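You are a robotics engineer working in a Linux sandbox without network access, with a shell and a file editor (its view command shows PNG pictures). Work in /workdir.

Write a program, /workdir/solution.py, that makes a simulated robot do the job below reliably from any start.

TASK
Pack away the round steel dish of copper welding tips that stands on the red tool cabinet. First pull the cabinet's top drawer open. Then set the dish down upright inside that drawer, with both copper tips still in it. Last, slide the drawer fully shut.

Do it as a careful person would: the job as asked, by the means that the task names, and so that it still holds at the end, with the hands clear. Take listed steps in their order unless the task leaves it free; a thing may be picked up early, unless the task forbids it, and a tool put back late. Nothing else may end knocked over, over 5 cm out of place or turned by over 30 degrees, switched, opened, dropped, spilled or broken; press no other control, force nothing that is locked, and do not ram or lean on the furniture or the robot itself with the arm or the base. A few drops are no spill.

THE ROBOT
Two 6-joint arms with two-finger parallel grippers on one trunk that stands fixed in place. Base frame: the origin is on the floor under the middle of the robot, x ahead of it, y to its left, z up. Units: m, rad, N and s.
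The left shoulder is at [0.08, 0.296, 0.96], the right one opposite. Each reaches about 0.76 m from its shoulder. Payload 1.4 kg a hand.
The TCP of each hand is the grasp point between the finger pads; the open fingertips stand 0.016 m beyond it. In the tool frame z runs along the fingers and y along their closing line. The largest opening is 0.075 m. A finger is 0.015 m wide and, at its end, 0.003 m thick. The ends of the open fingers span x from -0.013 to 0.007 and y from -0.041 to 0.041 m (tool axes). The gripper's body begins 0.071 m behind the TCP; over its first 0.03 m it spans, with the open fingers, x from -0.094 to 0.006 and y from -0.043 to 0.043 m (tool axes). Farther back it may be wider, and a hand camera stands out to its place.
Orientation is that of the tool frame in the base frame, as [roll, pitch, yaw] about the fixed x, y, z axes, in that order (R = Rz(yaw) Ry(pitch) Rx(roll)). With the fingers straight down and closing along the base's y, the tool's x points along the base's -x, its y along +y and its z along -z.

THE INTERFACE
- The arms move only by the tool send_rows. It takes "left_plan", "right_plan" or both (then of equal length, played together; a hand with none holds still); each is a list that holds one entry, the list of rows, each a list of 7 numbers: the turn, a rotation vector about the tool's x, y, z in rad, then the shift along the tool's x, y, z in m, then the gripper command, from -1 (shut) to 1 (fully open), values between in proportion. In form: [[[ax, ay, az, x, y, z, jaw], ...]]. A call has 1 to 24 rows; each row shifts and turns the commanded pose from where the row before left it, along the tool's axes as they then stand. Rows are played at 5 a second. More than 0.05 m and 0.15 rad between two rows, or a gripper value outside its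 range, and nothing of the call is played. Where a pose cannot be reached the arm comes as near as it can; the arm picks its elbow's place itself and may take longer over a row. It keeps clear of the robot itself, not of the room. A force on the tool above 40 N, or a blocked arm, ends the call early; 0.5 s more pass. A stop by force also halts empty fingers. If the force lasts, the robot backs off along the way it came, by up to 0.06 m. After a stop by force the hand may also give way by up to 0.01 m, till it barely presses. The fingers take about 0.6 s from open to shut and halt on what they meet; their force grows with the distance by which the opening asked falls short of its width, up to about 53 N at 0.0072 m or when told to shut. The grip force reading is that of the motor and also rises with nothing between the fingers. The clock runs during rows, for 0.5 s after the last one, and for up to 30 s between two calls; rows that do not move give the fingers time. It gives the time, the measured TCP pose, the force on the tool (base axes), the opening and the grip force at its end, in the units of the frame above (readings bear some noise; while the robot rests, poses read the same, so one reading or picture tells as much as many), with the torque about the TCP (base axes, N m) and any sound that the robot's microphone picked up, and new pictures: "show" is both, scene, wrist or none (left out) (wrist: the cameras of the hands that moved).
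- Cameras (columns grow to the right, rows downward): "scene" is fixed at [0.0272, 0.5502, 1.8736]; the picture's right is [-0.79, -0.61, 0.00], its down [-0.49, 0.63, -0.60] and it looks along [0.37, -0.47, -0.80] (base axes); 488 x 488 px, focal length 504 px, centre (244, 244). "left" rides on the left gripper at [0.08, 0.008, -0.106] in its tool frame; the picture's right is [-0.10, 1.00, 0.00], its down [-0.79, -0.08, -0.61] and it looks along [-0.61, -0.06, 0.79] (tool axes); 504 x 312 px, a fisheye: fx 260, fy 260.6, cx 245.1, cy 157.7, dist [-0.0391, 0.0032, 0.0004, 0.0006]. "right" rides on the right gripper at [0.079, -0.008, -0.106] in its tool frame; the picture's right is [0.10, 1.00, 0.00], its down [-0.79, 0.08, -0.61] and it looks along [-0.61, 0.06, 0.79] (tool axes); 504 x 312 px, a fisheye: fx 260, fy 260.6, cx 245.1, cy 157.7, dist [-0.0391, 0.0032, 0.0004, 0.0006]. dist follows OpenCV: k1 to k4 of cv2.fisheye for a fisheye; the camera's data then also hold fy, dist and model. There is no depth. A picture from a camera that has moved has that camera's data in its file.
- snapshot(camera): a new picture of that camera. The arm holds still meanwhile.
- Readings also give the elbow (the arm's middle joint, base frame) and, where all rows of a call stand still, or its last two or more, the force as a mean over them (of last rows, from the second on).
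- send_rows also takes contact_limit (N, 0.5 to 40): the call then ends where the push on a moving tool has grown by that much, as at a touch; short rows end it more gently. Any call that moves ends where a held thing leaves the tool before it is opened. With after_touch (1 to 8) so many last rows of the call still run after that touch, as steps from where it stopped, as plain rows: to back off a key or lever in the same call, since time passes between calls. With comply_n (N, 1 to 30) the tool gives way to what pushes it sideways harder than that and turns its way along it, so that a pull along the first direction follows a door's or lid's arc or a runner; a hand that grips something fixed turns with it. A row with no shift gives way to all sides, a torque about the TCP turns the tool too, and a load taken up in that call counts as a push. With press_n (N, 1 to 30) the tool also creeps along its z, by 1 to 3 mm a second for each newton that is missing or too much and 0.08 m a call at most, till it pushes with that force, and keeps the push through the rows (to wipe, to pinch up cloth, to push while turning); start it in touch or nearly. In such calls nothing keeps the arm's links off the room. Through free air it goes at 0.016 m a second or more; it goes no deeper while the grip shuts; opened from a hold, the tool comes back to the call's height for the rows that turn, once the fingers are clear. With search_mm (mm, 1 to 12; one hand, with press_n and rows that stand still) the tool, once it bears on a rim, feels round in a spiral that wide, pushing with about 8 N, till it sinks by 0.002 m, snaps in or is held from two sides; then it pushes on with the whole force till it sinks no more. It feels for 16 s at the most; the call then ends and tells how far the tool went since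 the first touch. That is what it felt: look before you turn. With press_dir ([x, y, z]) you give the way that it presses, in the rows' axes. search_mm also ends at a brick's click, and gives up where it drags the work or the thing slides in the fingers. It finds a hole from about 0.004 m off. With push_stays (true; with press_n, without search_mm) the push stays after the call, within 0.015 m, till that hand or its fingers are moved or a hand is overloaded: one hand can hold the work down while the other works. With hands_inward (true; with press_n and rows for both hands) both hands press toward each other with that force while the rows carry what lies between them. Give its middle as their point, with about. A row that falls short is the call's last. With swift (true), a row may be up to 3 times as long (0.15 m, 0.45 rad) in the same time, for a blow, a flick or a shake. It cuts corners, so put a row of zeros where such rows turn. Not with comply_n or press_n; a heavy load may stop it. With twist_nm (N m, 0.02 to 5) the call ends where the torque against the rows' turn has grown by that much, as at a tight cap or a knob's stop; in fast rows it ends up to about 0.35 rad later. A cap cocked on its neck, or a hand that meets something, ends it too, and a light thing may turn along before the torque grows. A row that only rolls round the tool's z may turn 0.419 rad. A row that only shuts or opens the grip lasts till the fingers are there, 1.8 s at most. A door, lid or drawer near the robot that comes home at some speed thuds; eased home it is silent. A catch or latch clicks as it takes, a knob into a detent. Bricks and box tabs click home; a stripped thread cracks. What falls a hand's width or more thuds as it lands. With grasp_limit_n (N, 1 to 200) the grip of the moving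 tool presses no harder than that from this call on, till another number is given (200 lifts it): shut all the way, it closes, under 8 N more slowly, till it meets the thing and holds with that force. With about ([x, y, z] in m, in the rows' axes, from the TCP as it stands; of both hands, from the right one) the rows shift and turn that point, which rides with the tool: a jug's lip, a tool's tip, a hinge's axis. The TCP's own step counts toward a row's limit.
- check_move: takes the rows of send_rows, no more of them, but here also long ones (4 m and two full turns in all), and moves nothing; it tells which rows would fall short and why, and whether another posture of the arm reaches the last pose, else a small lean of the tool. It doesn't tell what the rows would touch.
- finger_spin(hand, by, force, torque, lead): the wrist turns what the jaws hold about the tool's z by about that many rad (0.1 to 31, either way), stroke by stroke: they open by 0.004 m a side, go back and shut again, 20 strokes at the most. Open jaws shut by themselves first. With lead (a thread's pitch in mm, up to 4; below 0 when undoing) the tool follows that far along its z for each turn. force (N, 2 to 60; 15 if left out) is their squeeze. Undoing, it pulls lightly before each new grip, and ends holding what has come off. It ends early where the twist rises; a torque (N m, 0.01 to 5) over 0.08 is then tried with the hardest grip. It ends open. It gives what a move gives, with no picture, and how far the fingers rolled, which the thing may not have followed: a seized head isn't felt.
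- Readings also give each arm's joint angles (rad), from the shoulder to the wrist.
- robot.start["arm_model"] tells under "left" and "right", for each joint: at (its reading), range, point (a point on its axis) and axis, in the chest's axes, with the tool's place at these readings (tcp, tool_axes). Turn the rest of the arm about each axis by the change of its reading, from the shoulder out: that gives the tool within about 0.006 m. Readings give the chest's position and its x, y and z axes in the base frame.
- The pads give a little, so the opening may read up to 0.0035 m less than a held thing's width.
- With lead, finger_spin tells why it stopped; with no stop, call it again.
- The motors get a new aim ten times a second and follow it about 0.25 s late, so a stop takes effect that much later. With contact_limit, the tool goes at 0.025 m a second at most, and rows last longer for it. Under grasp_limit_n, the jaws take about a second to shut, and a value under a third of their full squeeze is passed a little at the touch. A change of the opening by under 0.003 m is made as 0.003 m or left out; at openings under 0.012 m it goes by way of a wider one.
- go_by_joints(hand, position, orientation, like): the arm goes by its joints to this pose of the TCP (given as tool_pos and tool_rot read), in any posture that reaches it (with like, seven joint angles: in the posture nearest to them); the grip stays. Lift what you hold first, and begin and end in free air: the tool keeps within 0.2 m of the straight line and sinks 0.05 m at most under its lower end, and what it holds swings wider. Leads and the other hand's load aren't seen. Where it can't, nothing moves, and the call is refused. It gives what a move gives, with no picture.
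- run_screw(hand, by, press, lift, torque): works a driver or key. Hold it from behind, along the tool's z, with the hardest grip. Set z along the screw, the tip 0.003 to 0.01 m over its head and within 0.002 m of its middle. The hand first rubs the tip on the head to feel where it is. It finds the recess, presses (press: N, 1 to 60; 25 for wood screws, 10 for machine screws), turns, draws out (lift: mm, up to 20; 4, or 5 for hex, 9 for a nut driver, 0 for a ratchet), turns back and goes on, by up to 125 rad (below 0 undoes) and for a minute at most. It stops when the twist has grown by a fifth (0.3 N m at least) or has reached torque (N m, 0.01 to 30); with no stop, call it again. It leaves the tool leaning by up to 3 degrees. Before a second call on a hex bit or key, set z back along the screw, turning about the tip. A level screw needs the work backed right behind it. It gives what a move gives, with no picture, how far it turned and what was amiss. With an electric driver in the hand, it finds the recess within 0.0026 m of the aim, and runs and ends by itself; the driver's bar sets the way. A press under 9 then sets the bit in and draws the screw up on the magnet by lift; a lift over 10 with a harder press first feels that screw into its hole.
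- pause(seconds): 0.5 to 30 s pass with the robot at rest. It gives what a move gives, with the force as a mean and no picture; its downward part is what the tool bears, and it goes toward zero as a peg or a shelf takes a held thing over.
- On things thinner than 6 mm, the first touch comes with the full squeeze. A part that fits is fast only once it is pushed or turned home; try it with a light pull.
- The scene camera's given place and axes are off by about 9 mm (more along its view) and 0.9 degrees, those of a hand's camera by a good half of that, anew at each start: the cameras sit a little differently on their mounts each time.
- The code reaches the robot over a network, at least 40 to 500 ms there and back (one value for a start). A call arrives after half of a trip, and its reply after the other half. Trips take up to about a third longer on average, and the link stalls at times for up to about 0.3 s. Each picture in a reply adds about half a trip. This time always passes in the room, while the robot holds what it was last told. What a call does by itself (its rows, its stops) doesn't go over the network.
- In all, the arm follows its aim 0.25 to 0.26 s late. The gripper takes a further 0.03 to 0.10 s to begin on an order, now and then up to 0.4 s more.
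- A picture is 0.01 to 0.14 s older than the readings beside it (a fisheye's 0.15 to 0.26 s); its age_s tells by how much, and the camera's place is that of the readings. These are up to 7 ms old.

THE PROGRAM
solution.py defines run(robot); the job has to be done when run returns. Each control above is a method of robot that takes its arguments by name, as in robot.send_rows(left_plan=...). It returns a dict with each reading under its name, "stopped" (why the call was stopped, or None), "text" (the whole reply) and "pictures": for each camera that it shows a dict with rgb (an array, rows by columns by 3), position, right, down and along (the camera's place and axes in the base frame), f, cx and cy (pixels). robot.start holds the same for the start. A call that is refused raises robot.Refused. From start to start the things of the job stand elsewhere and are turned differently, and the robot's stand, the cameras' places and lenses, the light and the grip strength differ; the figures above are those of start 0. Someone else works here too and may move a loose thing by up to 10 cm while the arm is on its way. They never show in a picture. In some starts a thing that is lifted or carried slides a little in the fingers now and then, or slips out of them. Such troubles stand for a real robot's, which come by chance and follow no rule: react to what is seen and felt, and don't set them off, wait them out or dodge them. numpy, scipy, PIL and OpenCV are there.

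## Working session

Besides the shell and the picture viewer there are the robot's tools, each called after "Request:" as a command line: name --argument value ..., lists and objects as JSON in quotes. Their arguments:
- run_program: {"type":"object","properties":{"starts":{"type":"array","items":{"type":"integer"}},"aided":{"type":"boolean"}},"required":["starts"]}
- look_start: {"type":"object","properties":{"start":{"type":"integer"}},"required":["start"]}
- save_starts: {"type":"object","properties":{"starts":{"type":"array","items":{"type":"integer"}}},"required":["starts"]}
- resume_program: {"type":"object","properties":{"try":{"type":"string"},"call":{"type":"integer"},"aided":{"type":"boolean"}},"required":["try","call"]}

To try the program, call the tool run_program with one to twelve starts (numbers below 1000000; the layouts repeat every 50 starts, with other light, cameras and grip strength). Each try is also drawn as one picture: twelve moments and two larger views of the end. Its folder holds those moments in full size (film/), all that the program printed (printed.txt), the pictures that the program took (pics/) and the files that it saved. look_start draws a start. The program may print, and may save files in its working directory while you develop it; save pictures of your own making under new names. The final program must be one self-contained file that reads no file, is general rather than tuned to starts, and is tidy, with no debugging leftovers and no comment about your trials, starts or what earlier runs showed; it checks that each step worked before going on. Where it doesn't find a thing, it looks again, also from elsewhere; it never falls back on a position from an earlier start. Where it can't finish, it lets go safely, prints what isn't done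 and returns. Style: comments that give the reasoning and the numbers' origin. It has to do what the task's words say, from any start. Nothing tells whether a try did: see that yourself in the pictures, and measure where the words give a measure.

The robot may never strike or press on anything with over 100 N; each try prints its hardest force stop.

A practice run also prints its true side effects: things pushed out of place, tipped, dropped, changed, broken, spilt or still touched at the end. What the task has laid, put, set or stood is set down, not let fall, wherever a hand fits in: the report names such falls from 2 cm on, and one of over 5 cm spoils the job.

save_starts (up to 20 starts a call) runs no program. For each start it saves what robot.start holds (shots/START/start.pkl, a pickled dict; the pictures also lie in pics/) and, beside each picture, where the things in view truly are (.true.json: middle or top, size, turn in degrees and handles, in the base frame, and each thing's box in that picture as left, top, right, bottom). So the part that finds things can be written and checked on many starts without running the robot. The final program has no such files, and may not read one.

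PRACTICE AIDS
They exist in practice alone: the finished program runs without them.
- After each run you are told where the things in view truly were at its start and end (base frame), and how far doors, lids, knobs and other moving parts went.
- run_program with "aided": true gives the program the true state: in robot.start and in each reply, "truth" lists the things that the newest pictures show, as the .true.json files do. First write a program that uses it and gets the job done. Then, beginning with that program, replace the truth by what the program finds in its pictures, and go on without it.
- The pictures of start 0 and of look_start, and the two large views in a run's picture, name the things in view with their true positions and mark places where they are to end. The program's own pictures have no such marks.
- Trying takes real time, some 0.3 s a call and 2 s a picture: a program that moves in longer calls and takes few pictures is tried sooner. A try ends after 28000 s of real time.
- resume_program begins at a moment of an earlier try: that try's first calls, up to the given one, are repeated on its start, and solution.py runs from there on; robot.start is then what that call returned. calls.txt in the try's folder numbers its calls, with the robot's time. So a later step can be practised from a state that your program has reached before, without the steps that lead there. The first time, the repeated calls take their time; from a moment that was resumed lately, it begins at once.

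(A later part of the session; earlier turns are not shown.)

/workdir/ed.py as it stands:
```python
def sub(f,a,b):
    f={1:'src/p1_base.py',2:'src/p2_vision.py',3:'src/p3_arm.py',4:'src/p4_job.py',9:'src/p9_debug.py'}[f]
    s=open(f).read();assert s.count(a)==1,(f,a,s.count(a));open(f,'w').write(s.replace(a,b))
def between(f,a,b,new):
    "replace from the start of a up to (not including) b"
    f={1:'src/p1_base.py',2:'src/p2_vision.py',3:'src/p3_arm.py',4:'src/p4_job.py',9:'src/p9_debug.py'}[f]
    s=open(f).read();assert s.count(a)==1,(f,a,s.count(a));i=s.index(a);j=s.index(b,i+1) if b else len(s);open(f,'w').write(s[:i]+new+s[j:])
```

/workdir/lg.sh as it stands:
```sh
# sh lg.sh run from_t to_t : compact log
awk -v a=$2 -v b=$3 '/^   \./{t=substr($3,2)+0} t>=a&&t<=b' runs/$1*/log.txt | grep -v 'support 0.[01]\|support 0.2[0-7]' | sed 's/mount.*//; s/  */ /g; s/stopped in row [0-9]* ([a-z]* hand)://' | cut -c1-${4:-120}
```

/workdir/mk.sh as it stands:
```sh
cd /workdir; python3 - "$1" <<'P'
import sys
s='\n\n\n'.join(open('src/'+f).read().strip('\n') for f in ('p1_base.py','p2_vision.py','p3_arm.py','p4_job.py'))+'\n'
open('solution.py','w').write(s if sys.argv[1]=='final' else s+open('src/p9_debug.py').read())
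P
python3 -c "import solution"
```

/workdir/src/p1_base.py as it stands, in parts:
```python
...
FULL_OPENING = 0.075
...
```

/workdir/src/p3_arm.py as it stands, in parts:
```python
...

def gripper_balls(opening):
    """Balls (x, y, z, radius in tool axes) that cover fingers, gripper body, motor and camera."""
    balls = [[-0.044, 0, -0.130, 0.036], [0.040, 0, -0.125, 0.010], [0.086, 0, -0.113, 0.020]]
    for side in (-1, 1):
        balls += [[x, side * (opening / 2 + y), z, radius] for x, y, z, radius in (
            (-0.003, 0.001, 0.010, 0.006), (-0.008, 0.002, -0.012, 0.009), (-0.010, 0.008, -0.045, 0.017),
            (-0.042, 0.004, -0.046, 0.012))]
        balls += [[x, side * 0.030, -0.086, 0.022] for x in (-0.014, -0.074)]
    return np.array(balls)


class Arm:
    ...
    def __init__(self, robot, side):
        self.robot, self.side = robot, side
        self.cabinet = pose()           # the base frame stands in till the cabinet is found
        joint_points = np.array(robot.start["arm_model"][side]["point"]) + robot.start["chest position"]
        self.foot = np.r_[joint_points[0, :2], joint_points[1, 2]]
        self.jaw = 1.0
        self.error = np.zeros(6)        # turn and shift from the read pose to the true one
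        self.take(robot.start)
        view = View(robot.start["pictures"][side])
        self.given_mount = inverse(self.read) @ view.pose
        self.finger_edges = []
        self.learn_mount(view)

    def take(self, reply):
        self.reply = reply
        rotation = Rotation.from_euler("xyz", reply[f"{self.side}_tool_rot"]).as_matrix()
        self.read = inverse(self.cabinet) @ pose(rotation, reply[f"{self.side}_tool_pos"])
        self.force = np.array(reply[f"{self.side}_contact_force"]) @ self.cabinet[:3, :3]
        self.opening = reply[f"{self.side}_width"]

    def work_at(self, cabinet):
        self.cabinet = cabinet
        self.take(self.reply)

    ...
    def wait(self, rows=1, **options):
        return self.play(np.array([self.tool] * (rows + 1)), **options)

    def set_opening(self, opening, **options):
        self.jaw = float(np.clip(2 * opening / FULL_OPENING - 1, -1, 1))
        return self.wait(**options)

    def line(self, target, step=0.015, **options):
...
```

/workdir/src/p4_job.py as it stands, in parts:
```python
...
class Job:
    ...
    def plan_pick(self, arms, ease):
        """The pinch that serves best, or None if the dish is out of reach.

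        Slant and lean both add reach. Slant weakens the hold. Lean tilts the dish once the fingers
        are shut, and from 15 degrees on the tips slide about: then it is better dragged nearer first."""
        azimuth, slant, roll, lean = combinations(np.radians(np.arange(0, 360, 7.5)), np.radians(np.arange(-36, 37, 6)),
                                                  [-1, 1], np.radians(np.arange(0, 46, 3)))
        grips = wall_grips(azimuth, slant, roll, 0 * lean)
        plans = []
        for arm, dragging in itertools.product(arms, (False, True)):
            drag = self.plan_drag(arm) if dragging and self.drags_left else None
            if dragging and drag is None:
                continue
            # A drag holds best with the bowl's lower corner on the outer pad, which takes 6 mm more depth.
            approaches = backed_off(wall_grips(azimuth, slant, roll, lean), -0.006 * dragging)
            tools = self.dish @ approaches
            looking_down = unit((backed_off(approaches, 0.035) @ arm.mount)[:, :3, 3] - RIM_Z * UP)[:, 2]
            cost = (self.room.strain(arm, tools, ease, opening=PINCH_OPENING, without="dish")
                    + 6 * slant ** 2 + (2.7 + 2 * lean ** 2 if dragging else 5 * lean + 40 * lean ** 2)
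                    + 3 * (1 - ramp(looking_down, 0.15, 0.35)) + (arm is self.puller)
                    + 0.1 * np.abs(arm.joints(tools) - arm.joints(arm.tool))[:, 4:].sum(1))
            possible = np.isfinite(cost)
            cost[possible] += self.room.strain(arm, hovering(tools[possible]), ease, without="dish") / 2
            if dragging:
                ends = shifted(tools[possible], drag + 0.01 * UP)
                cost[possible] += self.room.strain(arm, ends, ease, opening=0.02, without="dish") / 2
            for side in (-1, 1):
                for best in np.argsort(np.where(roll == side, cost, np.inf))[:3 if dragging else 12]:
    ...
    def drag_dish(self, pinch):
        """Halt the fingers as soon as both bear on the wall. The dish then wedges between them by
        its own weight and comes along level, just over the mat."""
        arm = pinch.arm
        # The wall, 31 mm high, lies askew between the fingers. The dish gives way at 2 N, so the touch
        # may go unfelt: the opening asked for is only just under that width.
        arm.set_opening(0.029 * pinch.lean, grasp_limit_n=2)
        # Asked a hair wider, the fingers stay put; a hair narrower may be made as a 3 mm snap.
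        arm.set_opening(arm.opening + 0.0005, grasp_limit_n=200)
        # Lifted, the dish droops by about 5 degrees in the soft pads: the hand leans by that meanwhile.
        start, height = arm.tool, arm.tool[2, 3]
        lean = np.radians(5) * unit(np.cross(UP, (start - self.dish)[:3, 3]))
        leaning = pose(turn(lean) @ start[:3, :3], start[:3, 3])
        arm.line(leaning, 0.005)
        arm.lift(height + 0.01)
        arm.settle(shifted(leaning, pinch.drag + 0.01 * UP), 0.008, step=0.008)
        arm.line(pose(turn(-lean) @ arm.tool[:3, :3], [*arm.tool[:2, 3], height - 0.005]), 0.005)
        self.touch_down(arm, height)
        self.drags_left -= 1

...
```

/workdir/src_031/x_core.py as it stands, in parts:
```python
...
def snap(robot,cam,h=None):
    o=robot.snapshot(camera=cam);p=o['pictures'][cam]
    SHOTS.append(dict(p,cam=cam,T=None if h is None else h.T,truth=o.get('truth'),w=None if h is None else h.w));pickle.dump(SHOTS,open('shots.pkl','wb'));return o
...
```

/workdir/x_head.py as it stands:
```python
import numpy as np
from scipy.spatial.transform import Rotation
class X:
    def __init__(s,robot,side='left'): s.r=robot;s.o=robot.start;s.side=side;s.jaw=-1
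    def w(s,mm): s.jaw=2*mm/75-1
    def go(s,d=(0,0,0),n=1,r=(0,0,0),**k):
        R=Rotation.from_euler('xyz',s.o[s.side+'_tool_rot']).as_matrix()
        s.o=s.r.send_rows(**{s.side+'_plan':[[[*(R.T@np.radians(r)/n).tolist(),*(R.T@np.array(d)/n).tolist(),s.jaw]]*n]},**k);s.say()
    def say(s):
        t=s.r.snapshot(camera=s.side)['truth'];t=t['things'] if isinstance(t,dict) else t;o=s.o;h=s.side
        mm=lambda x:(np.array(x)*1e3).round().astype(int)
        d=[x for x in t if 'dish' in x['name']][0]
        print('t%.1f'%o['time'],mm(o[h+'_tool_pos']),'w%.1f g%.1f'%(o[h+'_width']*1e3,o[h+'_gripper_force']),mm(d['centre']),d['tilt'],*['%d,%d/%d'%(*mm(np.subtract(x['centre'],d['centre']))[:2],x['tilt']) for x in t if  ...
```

```bash
cd /workdir && sh lg.sh 084_start519 114 123 105 | grep -v 'fit_dish\|locate' | sed 's/open 0.0000//'| tail -9; grep TRUTH runs/084_start519/log.txt | sed 's/open 0.0000//' | sed -n 8,14p; sh lg.sh 084_start509 27 76 105 | grep -v 'fit_dish\|locate' | sed 's/open 0.0000//'| head -32;  grep plan_pick runs/084_start509/log.txt
```

```text
 . l t117 d [-1 -5 8] at [ 83 65 981] F [-5 9 -2] w28.1 g0 x0.1 sl 38 
 . l t118 d [0 0 4] at [ 82 65 982] F [-1 3 -2] w28.1 g0 x0.1 sl 38 
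 . l t119 d [0 0 3] at [ 82 64 981] F [ 2 -2 0] w28.1 g0 x0.1 sl 38 
 . l t120 d [0 1 4] at [ 82 64 981] F [ 3 -1 -1] w28.1 g0 x0.1 sl 38 
 . l t120 d [0 1 4] at [ 83 64 981] F [ 1 -1 -1] w28.1 g0 x-0.0 sl 38 
TRUTH  dish [101 -43 981] 0 tip [104 -23 977] 0 tip [ 98 -59 977] 0
 . l t122 d [0 0 0] at [ 79 70 972] F [ 0 0 -4] w18.6 g3 x0.8 sl 38 
TRUTH  dish [100 -45 981] 0 tip [ 98 -15 978] 0 tip [ 91 -44 978] 0
 . l t123 d [0 0 0] at [ 81 65 980] F [ 3 -3 0] w19.0 g4 x0.2 sl 38 
TRUTH  dish [101 -42 981] 0  tip [104 -23 977] 0  tip [ 98 -59 977] 0
TRUTH  dish [101 -43 981] 0  tip [104 -23 977] 0  tip [ 98 -59 977] 0
TRUTH  dish [100 -45 981] 0  tip [ 98 -15 978] 0  tip [ 91 -44 978] 0
TRUTH  dish [ 95 -37 992] 1  tip [ 93  -6 988] 1  tip [ 85 -35 988] 1
TRUTH  dish [100 -28 982] 1  tip [ 99   3 978] 1  tip [ 91 -26 978] 1
TRUTH  dish [100 -28 981] 0  tip [ 99   1 977] 0  tip [ 91 -26 977] 0
TRUTH  dish [100 -28 981] 0  tip [ 99   1 977] 0  tip [ 91 -27 977] 0
 . l t27 d [ 10 -18 -59] at [ 91 54 1010] F [-5 9 -2] w27.6 g0 x0.2 sl 22 
 . l t28 d [0 0 0] at [ 91 54 1010] F [-1 0 1] w27.6 g0 x0.2 sl 22 
tips#7:2
 . l t30 d [0 0 0] at [ 91 52 1009] F [0 2 1] w27.6 g0 x0.4 sl 22 
 . l t32 d [ 16 -15 -24] at [105 35 982] F [ 4 -8 3] w27.6 g0 x0.3 sl 11 
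 . l t32 d [3 2 3] at [107 37 982] F [-6 8 -2] w27.6 g0 x0.2 sl 10 
 . l t34 d [0 0 0] at [108 36 984] F [-4 7 0] w18.2 g2 x1.0 sl 9 
TRUTH  dish [110 -15 982] 1 tip [111 5 978] 1 tip [108 -35 978] 1
 . l t35 d [0 0 0] at [108 36 984] F [-5 7 -2] w18.2 g3 x0.5 sl 9 
 . l t37 d [0 0 0] at [112 35 984] F [ 6 -10 3] w18.2 g3 x0.2 sl 20 
 . l t38 d [-1 2 29] at [110 38 992] F [ 7 -9 0] w17.8 g0 x0.2 sl 21 
TRUTH  dish [109 -17 981] 0 tip [112 3 977] 0 tip [106 -37 977] 0
 . l t40 d [-6 23 2] at [102 60 999] F [ 5 -8 1] w17.8 g0 x0.4 sl 26 
 . l t42 d [ 0 0 -20] at [104 61 997] F [-3 4 -2] w17.8 g0 x0.2 sl 22 
 . l t43 d [ 0 0 -6] at [103 62 990] F [1 1 3] w17.8 g0 x0.2 sl 22 
 . l t44 d [ 0 0 -4] at [103 62 986] F [ 1 -1 2] w17.8 g0 x0.2 sl 22 
 . l t44 d [ 0 0 -4] at [104 62 983] F [ 2 -3 3] w17.8 g0 x0.2 sl 22 
 . l t45 d [ 0 0 -4] at [103 61 978] F [ 4 -5 2] w17.8 g0 x0.2 sl 22 
RELEASE
TRUTH  dish [109 -17 981] 0 tip [112 3 977] 0 tip [106 -37 977] 0
 . l t47 d [0 0 0] at [104 61 977] F [ 1 -1 3] w28.0 g0 x0.9 sl 22 
 . l t49 d [-30 37 76] at [ 76 94 1041] F [ 6 -7 1] w28.0 g0 x0.2 sl 22 
 . l t50 d [-2 3 12] at [ 73 99 1052] F [ 3 -3 0] w28.0 g0 x0.2 sl 22 
 . l t51 d [0 0 0] at [ 73 100 1051] F [ 3 -5 1] w74.5 g0 x0.5 sl 22 
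 . l t52 d [0 0 0] at [ 73 100 1051] F [ 3 -5 2] w74.5 g0 x0.2 sl 22 
tips#8:2
plan_pick ('left', 'r63.7 z28.3 az105 flare54.0 twist4.2 slant-5.8 roll-1', 'DRAG[-1 25]')
 . l t55 d [ -3 -30 10] at [ 58 89 1076] F [-2 1 0] w74.5 g0 x0.5 sl 28 
 . l t56 d [0 0 0] at [ 58 90 1077] F [-4 5 -2] w74.5 g0 x0.2 sl 28 
tips#9:2
plan_pick ('left', 'r64.2 z28.9 az138 flare51.0 twist2.8 slant26.5 roll-1', 'DRAG[-4 25]')
 . l t60 d [-22 -16 -9] at [ 46 79 1060] F [-7 10 -6] w74.5 g0 x0.4 sl 20 
plan_pick ('left', 'r65.3 z29.0 az80 flare45.0 twist6.8 slant-36.6 roll-1', 'DRAG[-6 24]')
plan_pick ('left', 'r65.0 z28.8 az88 flare45.0 twist6.5 slant-30.3 roll-1', 'DRAG[-4 25]')
plan_pick ('left', 'r63.7 z28.3 az105 flare54.0 twist4.2 slant-5.8 roll-1', 'DRAG[-1 25]')
plan_pick ('left', 'r64.2 z28.9 az138 flare51.0 twist2.8 slant26.5 roll-1', 'DRAG[-4 25]')
plan_pick None
```

```bash
cd /workdir && for s in 523 515; do awk '/ \. /{for(i=1;i<=NF;i++) if($i~/^w[0-9]/){w=substr($i,2)+0; if(w<9.5&&n<3){print;n++}}}' runs/069_start$s/log.txt | cut -c1-100; done; awk '$2>139 && $2<143' runs/069_start523/calls.txt;  grep -n "46" runs/04[0-9]*/solution.py runs/05*/solution.py | grep grasp | awk -F: '{print $3,$4,$5}' | sort | uniq -c; grep -h -B3 -A2 "grasp_limit_n=46" $(grep -l "grasp_limit_n=46" runs/*/solution.py | head -1)
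```

```text
   . l t141 d [0 0 0] at [ 73 116 994] F [ 1 -1  1] w3.3 g20 x1.5 sl 47 
   . l t141 d [0 0 0] at [ 73 116 994] F [1 0 2] w3.3 g20 x-0.0 sl 47 
   . l t143 d [-5  5 50] at [  64  128 1016] F [ 1 -1 -4] w3.3 g20 x0.1 sl 42 
   . l t62 d [0 0 0] at [ 96 -29 998] F [0 0 1] w8.6 g23 x1.6 sl 16 
   . l t63 d [0 0 0] at [ 96 -29 998] F [ 0 -1  0] w8.6 g22 x0.3 sl 16 
   . l t65 d [-3  4 47] at [  92  -20 1002] F [-3  3 -6] w8.6 g23 x0.3 sl 16 
96 140.6 s send_rows
97 141.3 s send_rows
     23             arm.set_opening(0, grasp_limit_n=46)  
     38         arm.set_opening(0, grasp_limit_n=46)  
      2         x.go(grasp_limit_n=46)  
     38     if _T[0] and k.get('grasp_limit_n') in (2,46)  a.robot.snapshot(camera=a.side) 
        for opening in [*np.linspace(0.0225, 0.004, 7), 0]:
            arm.set_opening(opening)
        if arm.squeeze < 40:        # fingers that halt early stay short of their 50 N unless given a force
            arm.set_opening(0, grasp_limit_n=46)
        self.taken_at = arm.tool
        return holds_dish(arm)
```

```bash
cd /workdir && cat x_head.py > solution.py && cat >> solution.py <<'E'
def run(robot):
    x=X(robot);x.say()
    x.go(grasp_limit_n=46);x.go(grasp_limit_n=200);x.go(n=3);x.go(grasp_limit_n=50);x.go(grasp_limit_n=35);x.go(n=3,grasp_limit_n=46);x.go(grasp_limit_n=100)
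E
awk '$2>60 && $2<64' runs/069_start515/calls.txt; grep -h "grasp_limit_n=46" runs/*/solution.py | sort | uniq -c | cut -c1-200
```

```text
31 62.2 s send_rows
32 63.2 s send_rows
     57             arm.set_opening(0, grasp_limit_n=46)
     94         arm.set_opening(0, grasp_limit_n=46)
      2         x.go(grasp_limit_n=46)
```

Request:
resume_program --try "069_start523" --call 97 --aided true

```text
start 523: the program ran to its end; ended at 149 s after 15 calls; force stops 0; side effects: tip was pushed out of place; tip was pushed out of place; tip dish is still touched; cabinet drawer6 is still touched; picture: runs/085_start523/film.png
truly, at the start (base frame, m): top tool cabinet drawer middle [0.673, 0.206, 0.872], slid to 0.0 (shut 0.0, open 0.375); steel parts dish middle [0.703, 0.103, 0.981], turned -45.0 degrees; sanding block middle [0.516, 0.332, 0.975], turned 45.0 degrees; new contact tip middle [0.689, 0.117, 0.977], turned -45.0 degrees; new contact tip middle [0.717, 0.089, 0.977], turned -45.0 degrees; second tool cabinet drawer middle [0.673, 0.206, 0.779], slid to 0.0 (shut 0.0, open 0.375); third tool cabinet drawer middle [0.673, 0.206, 0.685], slid to 0.0 (shut 0.0, open 0.375); vice handle middle [0.698, -0.603, 0.928], turned to 0.0 degrees (shut 0.0, open 8640.0); ink pad middle [0.936, 0.238, 0.966], turned -45.0 degrees
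truly, at the end (base frame, m): top tool cabinet drawer middle [0.483, 0.017, 0.872], slid to 0.2675 (shut 0.0, open 0.375); steel parts dish middle [0.592, 0.195, 0.981], turned -40.0 degrees; top tool cabinet drawer inside top [0.547, 0.08, 0.852], turned -45.0 degrees; new contact tip middle [0.551, 0.21, 0.978], turned -52.0 degrees; new contact tip middle [0.552, 0.19, 0.978], turned -161.0 degrees; sanding block middle [0.516, 0.332, 0.975], turned 45.0 degrees; third tool cabinet drawer middle [0.673, 0.206, 0.685], slid to 0.0 (shut 0.0, open 0.375); ink pad middle [0.936, 0.238, 0.966], turned -45.0 degrees; fourth tool cabinet drawer middle [0.673, 0.206, 0.592], slid to 0.0 (shut 0.0, open 0.375)
truly, parts that move: top tool cabinet drawer slides from 0 (shut) to 375 (open) mm: 0 at the start, 0 to 267.5 on the way, 267.5 at the end; second tool cabinet drawer slides from 0 (shut) to 375 (open) mm: 0 at the start, 0 to 0 on the way, 0 at the end; third tool cabinet drawer slides from 0 (shut) to 375 (open) mm: 0 at the start, 0 to 0 on the way, 0 at the end; vice handle turns from 0 (shut) to 8640 (open) degrees: 0 at the start, 0 to 0 on the way, 0 at the end; fourth tool cabinet drawer slides from 0 (shut) to 375 (open) mm: 0 at the start, 0 to 0 on the way, 0 at the end
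t141.3 [531 224 999] w3.3 g20.6 [592 195 981] 0 -41,15/60 -40,-5/120 
t142.2 [531 224 999] w3.3 g21.0 [592 195 981] 0 -41,15/60 -40,-5/120 
t143.2 [531 224 999] w3.3 g20.8 [592 195 981] 0 -41,15/60 -40,-5/120 
t144.4 [531 224 999] w3.3 g21.0 [592 195 981] 0 -41,15/60 -40,-5/120 
t145.3 [531 224 999] w3.3 g20.7 [592 195 981] 0 -41,15/60 -40,-5/120 
t146.7 [531 224 999] w3.0 g29.8 [592 195 981] 0 -41,15/60 -40,-5/120 
t148.0 [531 224 999] w3.0 g49.8 [592 195 981] 0 -41,15/60 -40,-5/120 
t148.9 [531 224 999] w3.0 g50.5 [592 195 981] 0 -41,15/60 -40,-5/120
```

```bash
cd /workdir && cat x_head.py > solution.py && cat >> solution.py <<'E'
def run(robot):
    x=X(robot);x.say()
    x.go(grasp_limit_n=200);x.go(grasp_limit_n=42);x.go(grasp_limit_n=38);x.go(grasp_limit_n=34);x.go(grasp_limit_n=200);x.go(grasp_limit_n=46)
E
for d in runs/06[0-9]_*; do [ -f $d/log.txt ] && awk '/ \. .*d \[0 0 0\]/{for(i=1;i<=NF;i++) if($i~/^w[0-9]/){w=substr($i,2)+0; if(w<12.5&&n<2){printf "%s/%s/%s ",$i,$(i+1),$(i+2);n++}}} END{printf "| "}' $d/log.txt; done
```

```text
w6.9/g6/x1.5 w5.5/g41/x0.2 | w10.6/g9/x1.4 w10.1/g38/x0.6 | w8.3/g50/x1.5 w8.2/g44/x0.6 | w8.4/g20/x1.5 w8.4/g42/x0.3 | w6.5/g23/x1.5 w5.8/g52/x0.2 | w5.3/g6/x1.6 w4.3/g56/x0.7 | w4.8/g10/x2.0 w4.0/g57/x0.6 | w4.6/g8/x2.3 w3.6/g57/x0.6 | w6.3/g7/x2.1 w5.7/g53/x0.7 | w6.7/g46/x2.4 w6.7/g46/x0.4 | w9.6/g8/x1.4 w8.7/g41/x0.8 | w8.1/g26/x1.4 w7.8/g45/x0.6 | w8.2/g37/x1.8 w8.2/g45/x0.9 | w2.7/g12/x2.1 w2.5/g50/x0.5 | w6.1/g53/x1.5 w6.1/g53/x0.7 | w7.2/g26/x1.5 w6.8/g46/x0.2 | w3.2/g8/x2.1 w2.9/g57/x0.7 | | w8.4/g7/x1.5 w4.9/g54/x0.4 | | w2.9/g58/x1.5 w2.6/g58/x0.6 | w5.9/g8/x2.1 w5.1/g54/x0.2 | w8.1/g25/x1.3 w7.8/g42/x0.2 | w5.7/g8/x2.2 w5.0/g54/x0.2 | w12.0/g6/x1.5 w11.3/g42/x0.4 | w6.3/g55/x1.7 w6.3/g55/x0.7 | w3.5/g12/x1.7 w2.7/g57/x0.3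 | w5.7/g12/x1.4 w4.9/g56/x0.4 | w4.5/g10/x2.0 w4.0/g51/x0.6 | w7.0/g36/x1.7 w6.7/g48/x0.6 | w6.2/g10/x2.4 w5.7/g51/x0.9 | w3.6/g12/x1.5 w3.1/g59/x0.6 | w5.9/g8/x2.3 w5.3/g57/x0.6 | w6.4/g24/x1.8 w6.4/g25/x0.3 | w7.0/g25/x1.7 w6.5/g50/x0.8 | w6.6/g25/x1.8 w6.6/g49/x0.2 | w4.2/g9/x2.1 w3.5/g57/x0.1 | w5.6/g8/x1.6 w2.5/g44/x0.8 | w8.6/g23/x1.6 w8.6/g22/x0.3 | w2.5/g25/x1.9 w2.5/g60/x0.9 | w8.1/g31/x1.8 w7.9/g46/x0.8 | w4.7/g7/x1.5 w3.9/g54/x0.6 | w6.8/g6/x1.3 w6.1/g45/x0.1 | w7.0/g9/x1.5 w6.7/g46/x0.6 | w6.3/g9/x1.5 w5.7/g48/x0.1 | w5.0/g7/x2.1 w4.5/g56/x0.6 | w3.3/g20/x1.5 w3.3/g20/x-0.0 | 
```

Request:
resume_program --try "069_start515" --call 32 --aided true

```text
start 515: the program ran to its end; ended at 72 s after 13 calls; force stops 0; side effects: tip dish is still touched; cabinet drawer6 is still touched; picture: runs/086_start515/film.png
truly, at the start (base frame, m): top tool cabinet drawer middle [0.673, 0.206, 0.872], slid to 0.0 (shut 0.0, open 0.375); steel parts dish middle [0.704, 0.166, 0.981], turned -45.0 degrees; sanding block middle [0.516, 0.332, 0.975], turned 45.0 degrees; new contact tip middle [0.689, 0.18, 0.977], turned -45.0 degrees; new contact tip middle [0.718, 0.152, 0.977], turned -45.0 degrees; second tool cabinet drawer middle [0.673, 0.206, 0.779], slid to 0.0 (shut 0.0, open 0.375); third tool cabinet drawer middle [0.673, 0.206, 0.685], slid to 0.0 (shut 0.0, open 0.375); vice handle middle [0.698, -0.603, 0.928], turned to 0.0 degrees (shut 0.0, open 8640.0); ink pad middle [0.937, 0.301, 0.966], turned -45.0 degrees
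truly, at the end (base frame, m): top tool cabinet drawer middle [0.487, 0.02, 0.872], slid to 0.2624 (shut 0.0, open 0.375); steel parts dish middle [0.706, 0.172, 0.983], turned -37.0 degrees; top tool cabinet drawer inside top [0.551, 0.084, 0.852], turned -45.0 degrees; new contact tip middle [0.69, 0.184, 0.979], turned -37.0 degrees; new contact tip middle [0.723, 0.162, 0.98], turned -33.0 degrees; sanding block middle [0.516, 0.332, 0.975], turned 45.0 degrees; third tool cabinet drawer middle [0.673, 0.206, 0.685], slid to 0.0 (shut 0.0, open 0.375); ink pad middle [0.937, 0.301, 0.966], turned -45.0 degrees; fourth tool cabinet drawer middle [0.673, 0.206, 0.592], slid to 0.0 (shut 0.0, open 0.375); rubber stamp middle [1.043, 0.223, 0.999], turned -45.0 degrees
truly, parts that move: top tool cabinet drawer slides from 0 (shut) to 375 (open) mm: 0 at the start, 0 to 262.4 on the way, 262.4 at the end; second tool cabinet drawer slides from 0 (shut) to 375 (open) mm: 0 at the start, 0 to 0 on the way, 0 at the end; third tool cabinet drawer slides from 0 (shut) to 375 (open) mm: 0 at the start, 0 to 0 on the way, 0 at the end; vice handle turns from 0 (shut) to 8640 (open) degrees: 0 at the start, 0 to 0 on the way, 0 at the end; fourth tool cabinet drawer slides from 0 (shut) to 375 (open) mm: 0 at the start, 0 to 0 on the way, 0 at the end
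t63.2 [ 642  135 1000] w8.6 g23.2 [707 172 982] 1 -16,12/1 16,-10/1 
t64.5 [ 642  135 1000] w8.6 g22.7 [707 172 982] 1 -16,12/1 16,-10/1 
t65.9 [642 135 999] w8.3 g38.1 [706 172 983] 2 -16,12/2 17,-10/2 
t67.2 [641 134 999] w8.3 g38.3 [706 172 983] 2 -16,12/2 17,-10/2 
t68.6 [641 134 999] w8.3 g38.4 [706 172 983] 2 -16,12/2 17,-10/2 
t69.9 [641 134 999] w8.3 g38.0 [706 172 983] 2 -16,12/2 17,-10/2 
t71.2 [641 134 999] w8.3 g38.1 [706 172 983] 2 -16,12/2 17,-10/2
```

```bash
cd /workdir && python3 - <<'E'
from ed import *
sub(3,"""        self.jaw = 1.0
""","""        self.jaw = 1.0
        self.halted = False             # whether the fingers are to stay wherever they are
""")
sub(3,"""        self.opening = reply[f"{self.side}_width"]
""","""        self.opening = reply[f"{self.side}_width"]
        self.squeeze = reply[f"{self.side}_gripper_force"]
        if self.halted:     # a hair wider is left out, whereas a hair narrower may be made as a 3 mm snap
            self.jaw = jaw_for(self.opening + 0.0008)
""")
sub(3,"""        self.jaw = float(np.clip(2 * opening / FULL_OPENING - 1, -1, 1))
        return self.wait(**options)
""","""        self.jaw, self.halted = jaw_for(opening), False
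        return self.wait(**options)

    def halt_fingers(self):
        self.halted = True
        self.take(self.reply)
        self.wait(grasp_limit_n=200)
""")
sub(3,'''def gripper_balls(opening):''','''def jaw_for(opening):
    return float(np.clip(2 * opening / FULL_OPENING - 1, -1, 1))


def gripper_balls(opening):''')
sub(4,"""        # Asked a hair wider, the fingers stay put; a hair narrower may be made as a 3 mm snap.
        arm.set_opening(arm.opening + 0.0005, grasp_limit_n=200)
""","""        arm.halt_fingers()
""")
sub(4,"""        arm.set_opening(0, grasp_limit_n=46)
""","""        arm.set_opening(0, grasp_limit_n=46)
        if arm.squeeze < 30:                        # halted early, they only tighten by way of a lesser force
            arm.set_opening(0, grasp_limit_n=38)
            arm.set_opening(0, grasp_limit_n=46)
""")
sub(4,"""                    + 6 * slant ** 2 + (2.7 + 2 * lean ** 2 if dragging else 5 * lean + 40 * lean ** 2)
""","""                    + 6 * slant ** 2 + (drag_cost if dragging else 5 * lean + 40 * lean ** 2)
""")
sub(4,"""        plans = []
""","""        drag_cost = np.where(lean > np.radians(29), 2.4 + 2 * lean ** 2, np.inf)       # with less it wedges poorly
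        plans = []
""")
E
sh mk.sh && python3 t7.py 0 1 2 4 9 13 14 17 19 23 30 35 36 43 47
```

```text
0 goal 270 r [158 -49] [115 296 196 302] | l az127 flare48 slant5.3 roll1 sl35 DRAG [-64 129] | l az106 flare18 slant-8 roll-1 sl25
1 goal 270 r [156 -50] [ 90 196 172 232] | r az164 flare54 slant-18.7 roll-1 sl9 DRAG [-61 -20] | r az151 flare30 slant-33.2 roll-1 sl7
2 goal 270 r [112   6] [122 248 104 247] | l az164 flare33 slant39.4 roll1 sl7
4 goal 270 r [112 -92] [ 88 196 171 232] | l az106 flare51 slant0.8 roll-1 sl15 DRAG [-17 137] | l az157 flare18 slant25.9 roll1 sl15
9 goal 270 r [112 -13] [ 89 196 169 228] | l az113 flare51 slant0.8 roll-1 sl11 DRAG [-17  83] | l az157 flare30 slant21.3 roll1 sl19
13 goal 270 r [187 -50] [ 88 192 168 232] | l az113 flare54 slant-5.8 roll-1 sl10 DRAG [-83 115] | l az149 flare21 slant20.3 roll1 sl19
14 goal 270 r [112  14] [ 88 196 170 232] | l az113 flare48 slant1.1 roll-1 sl19 DRAG [-17  56] | l az157 flare27 slant32.9 roll1 sl19
17 goal 270 r [112  -4] [ 87 196 168 228] | l az113 flare48 slant-5.3 roll-1 sl10 DRAG [-17  69] | l az157 flare30 slant21.3 roll1 sl19
19 goal 270 r [112 -83] [ 90 200 171 232] | l az106 flare48 slant1.1 roll-1 sl29 DRAG [-17 138] | l az98 flare21 slant-8.4 roll-1 sl22
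23 goal 257 r [112 -95] [ 89 192 174 232] | l az119 flare48 slant-1.1 roll1 sl58 DRAG [-17 140] | l az98 flare18 slant-8 roll-1 sl25
30 goal 270 r [175 -49] [ 88 196 174 232] | l az121 flare48 slant1.1 roll-1 sl23 DRAG [-81 124] | l az106 flare21 slant-8.4 roll-1 sl43
35 goal 263 r [175 -50] [ 88 200 170 232] | l az157 flare27 slant32.9 roll1 sl14
36 goal 255 r [112 -91] [ 89 196 168 228] | l az149 flare27 slant26.9 roll1 sl17
43 goal 270 r [112  -7] [ 88 196 168 232] | l az113 flare51 slant0.8 roll-1 sl13 DRAG [-17  72] | l az157 flare30 slant27.2 roll1 sl19
47 goal 270 r [112  -7] [ 252  336 -320   51] | l az127 flare51 slant5.6 roll1 sl11 DRAG [-17 127] | l az157 flare24 slant20.6 roll1 sl23
```

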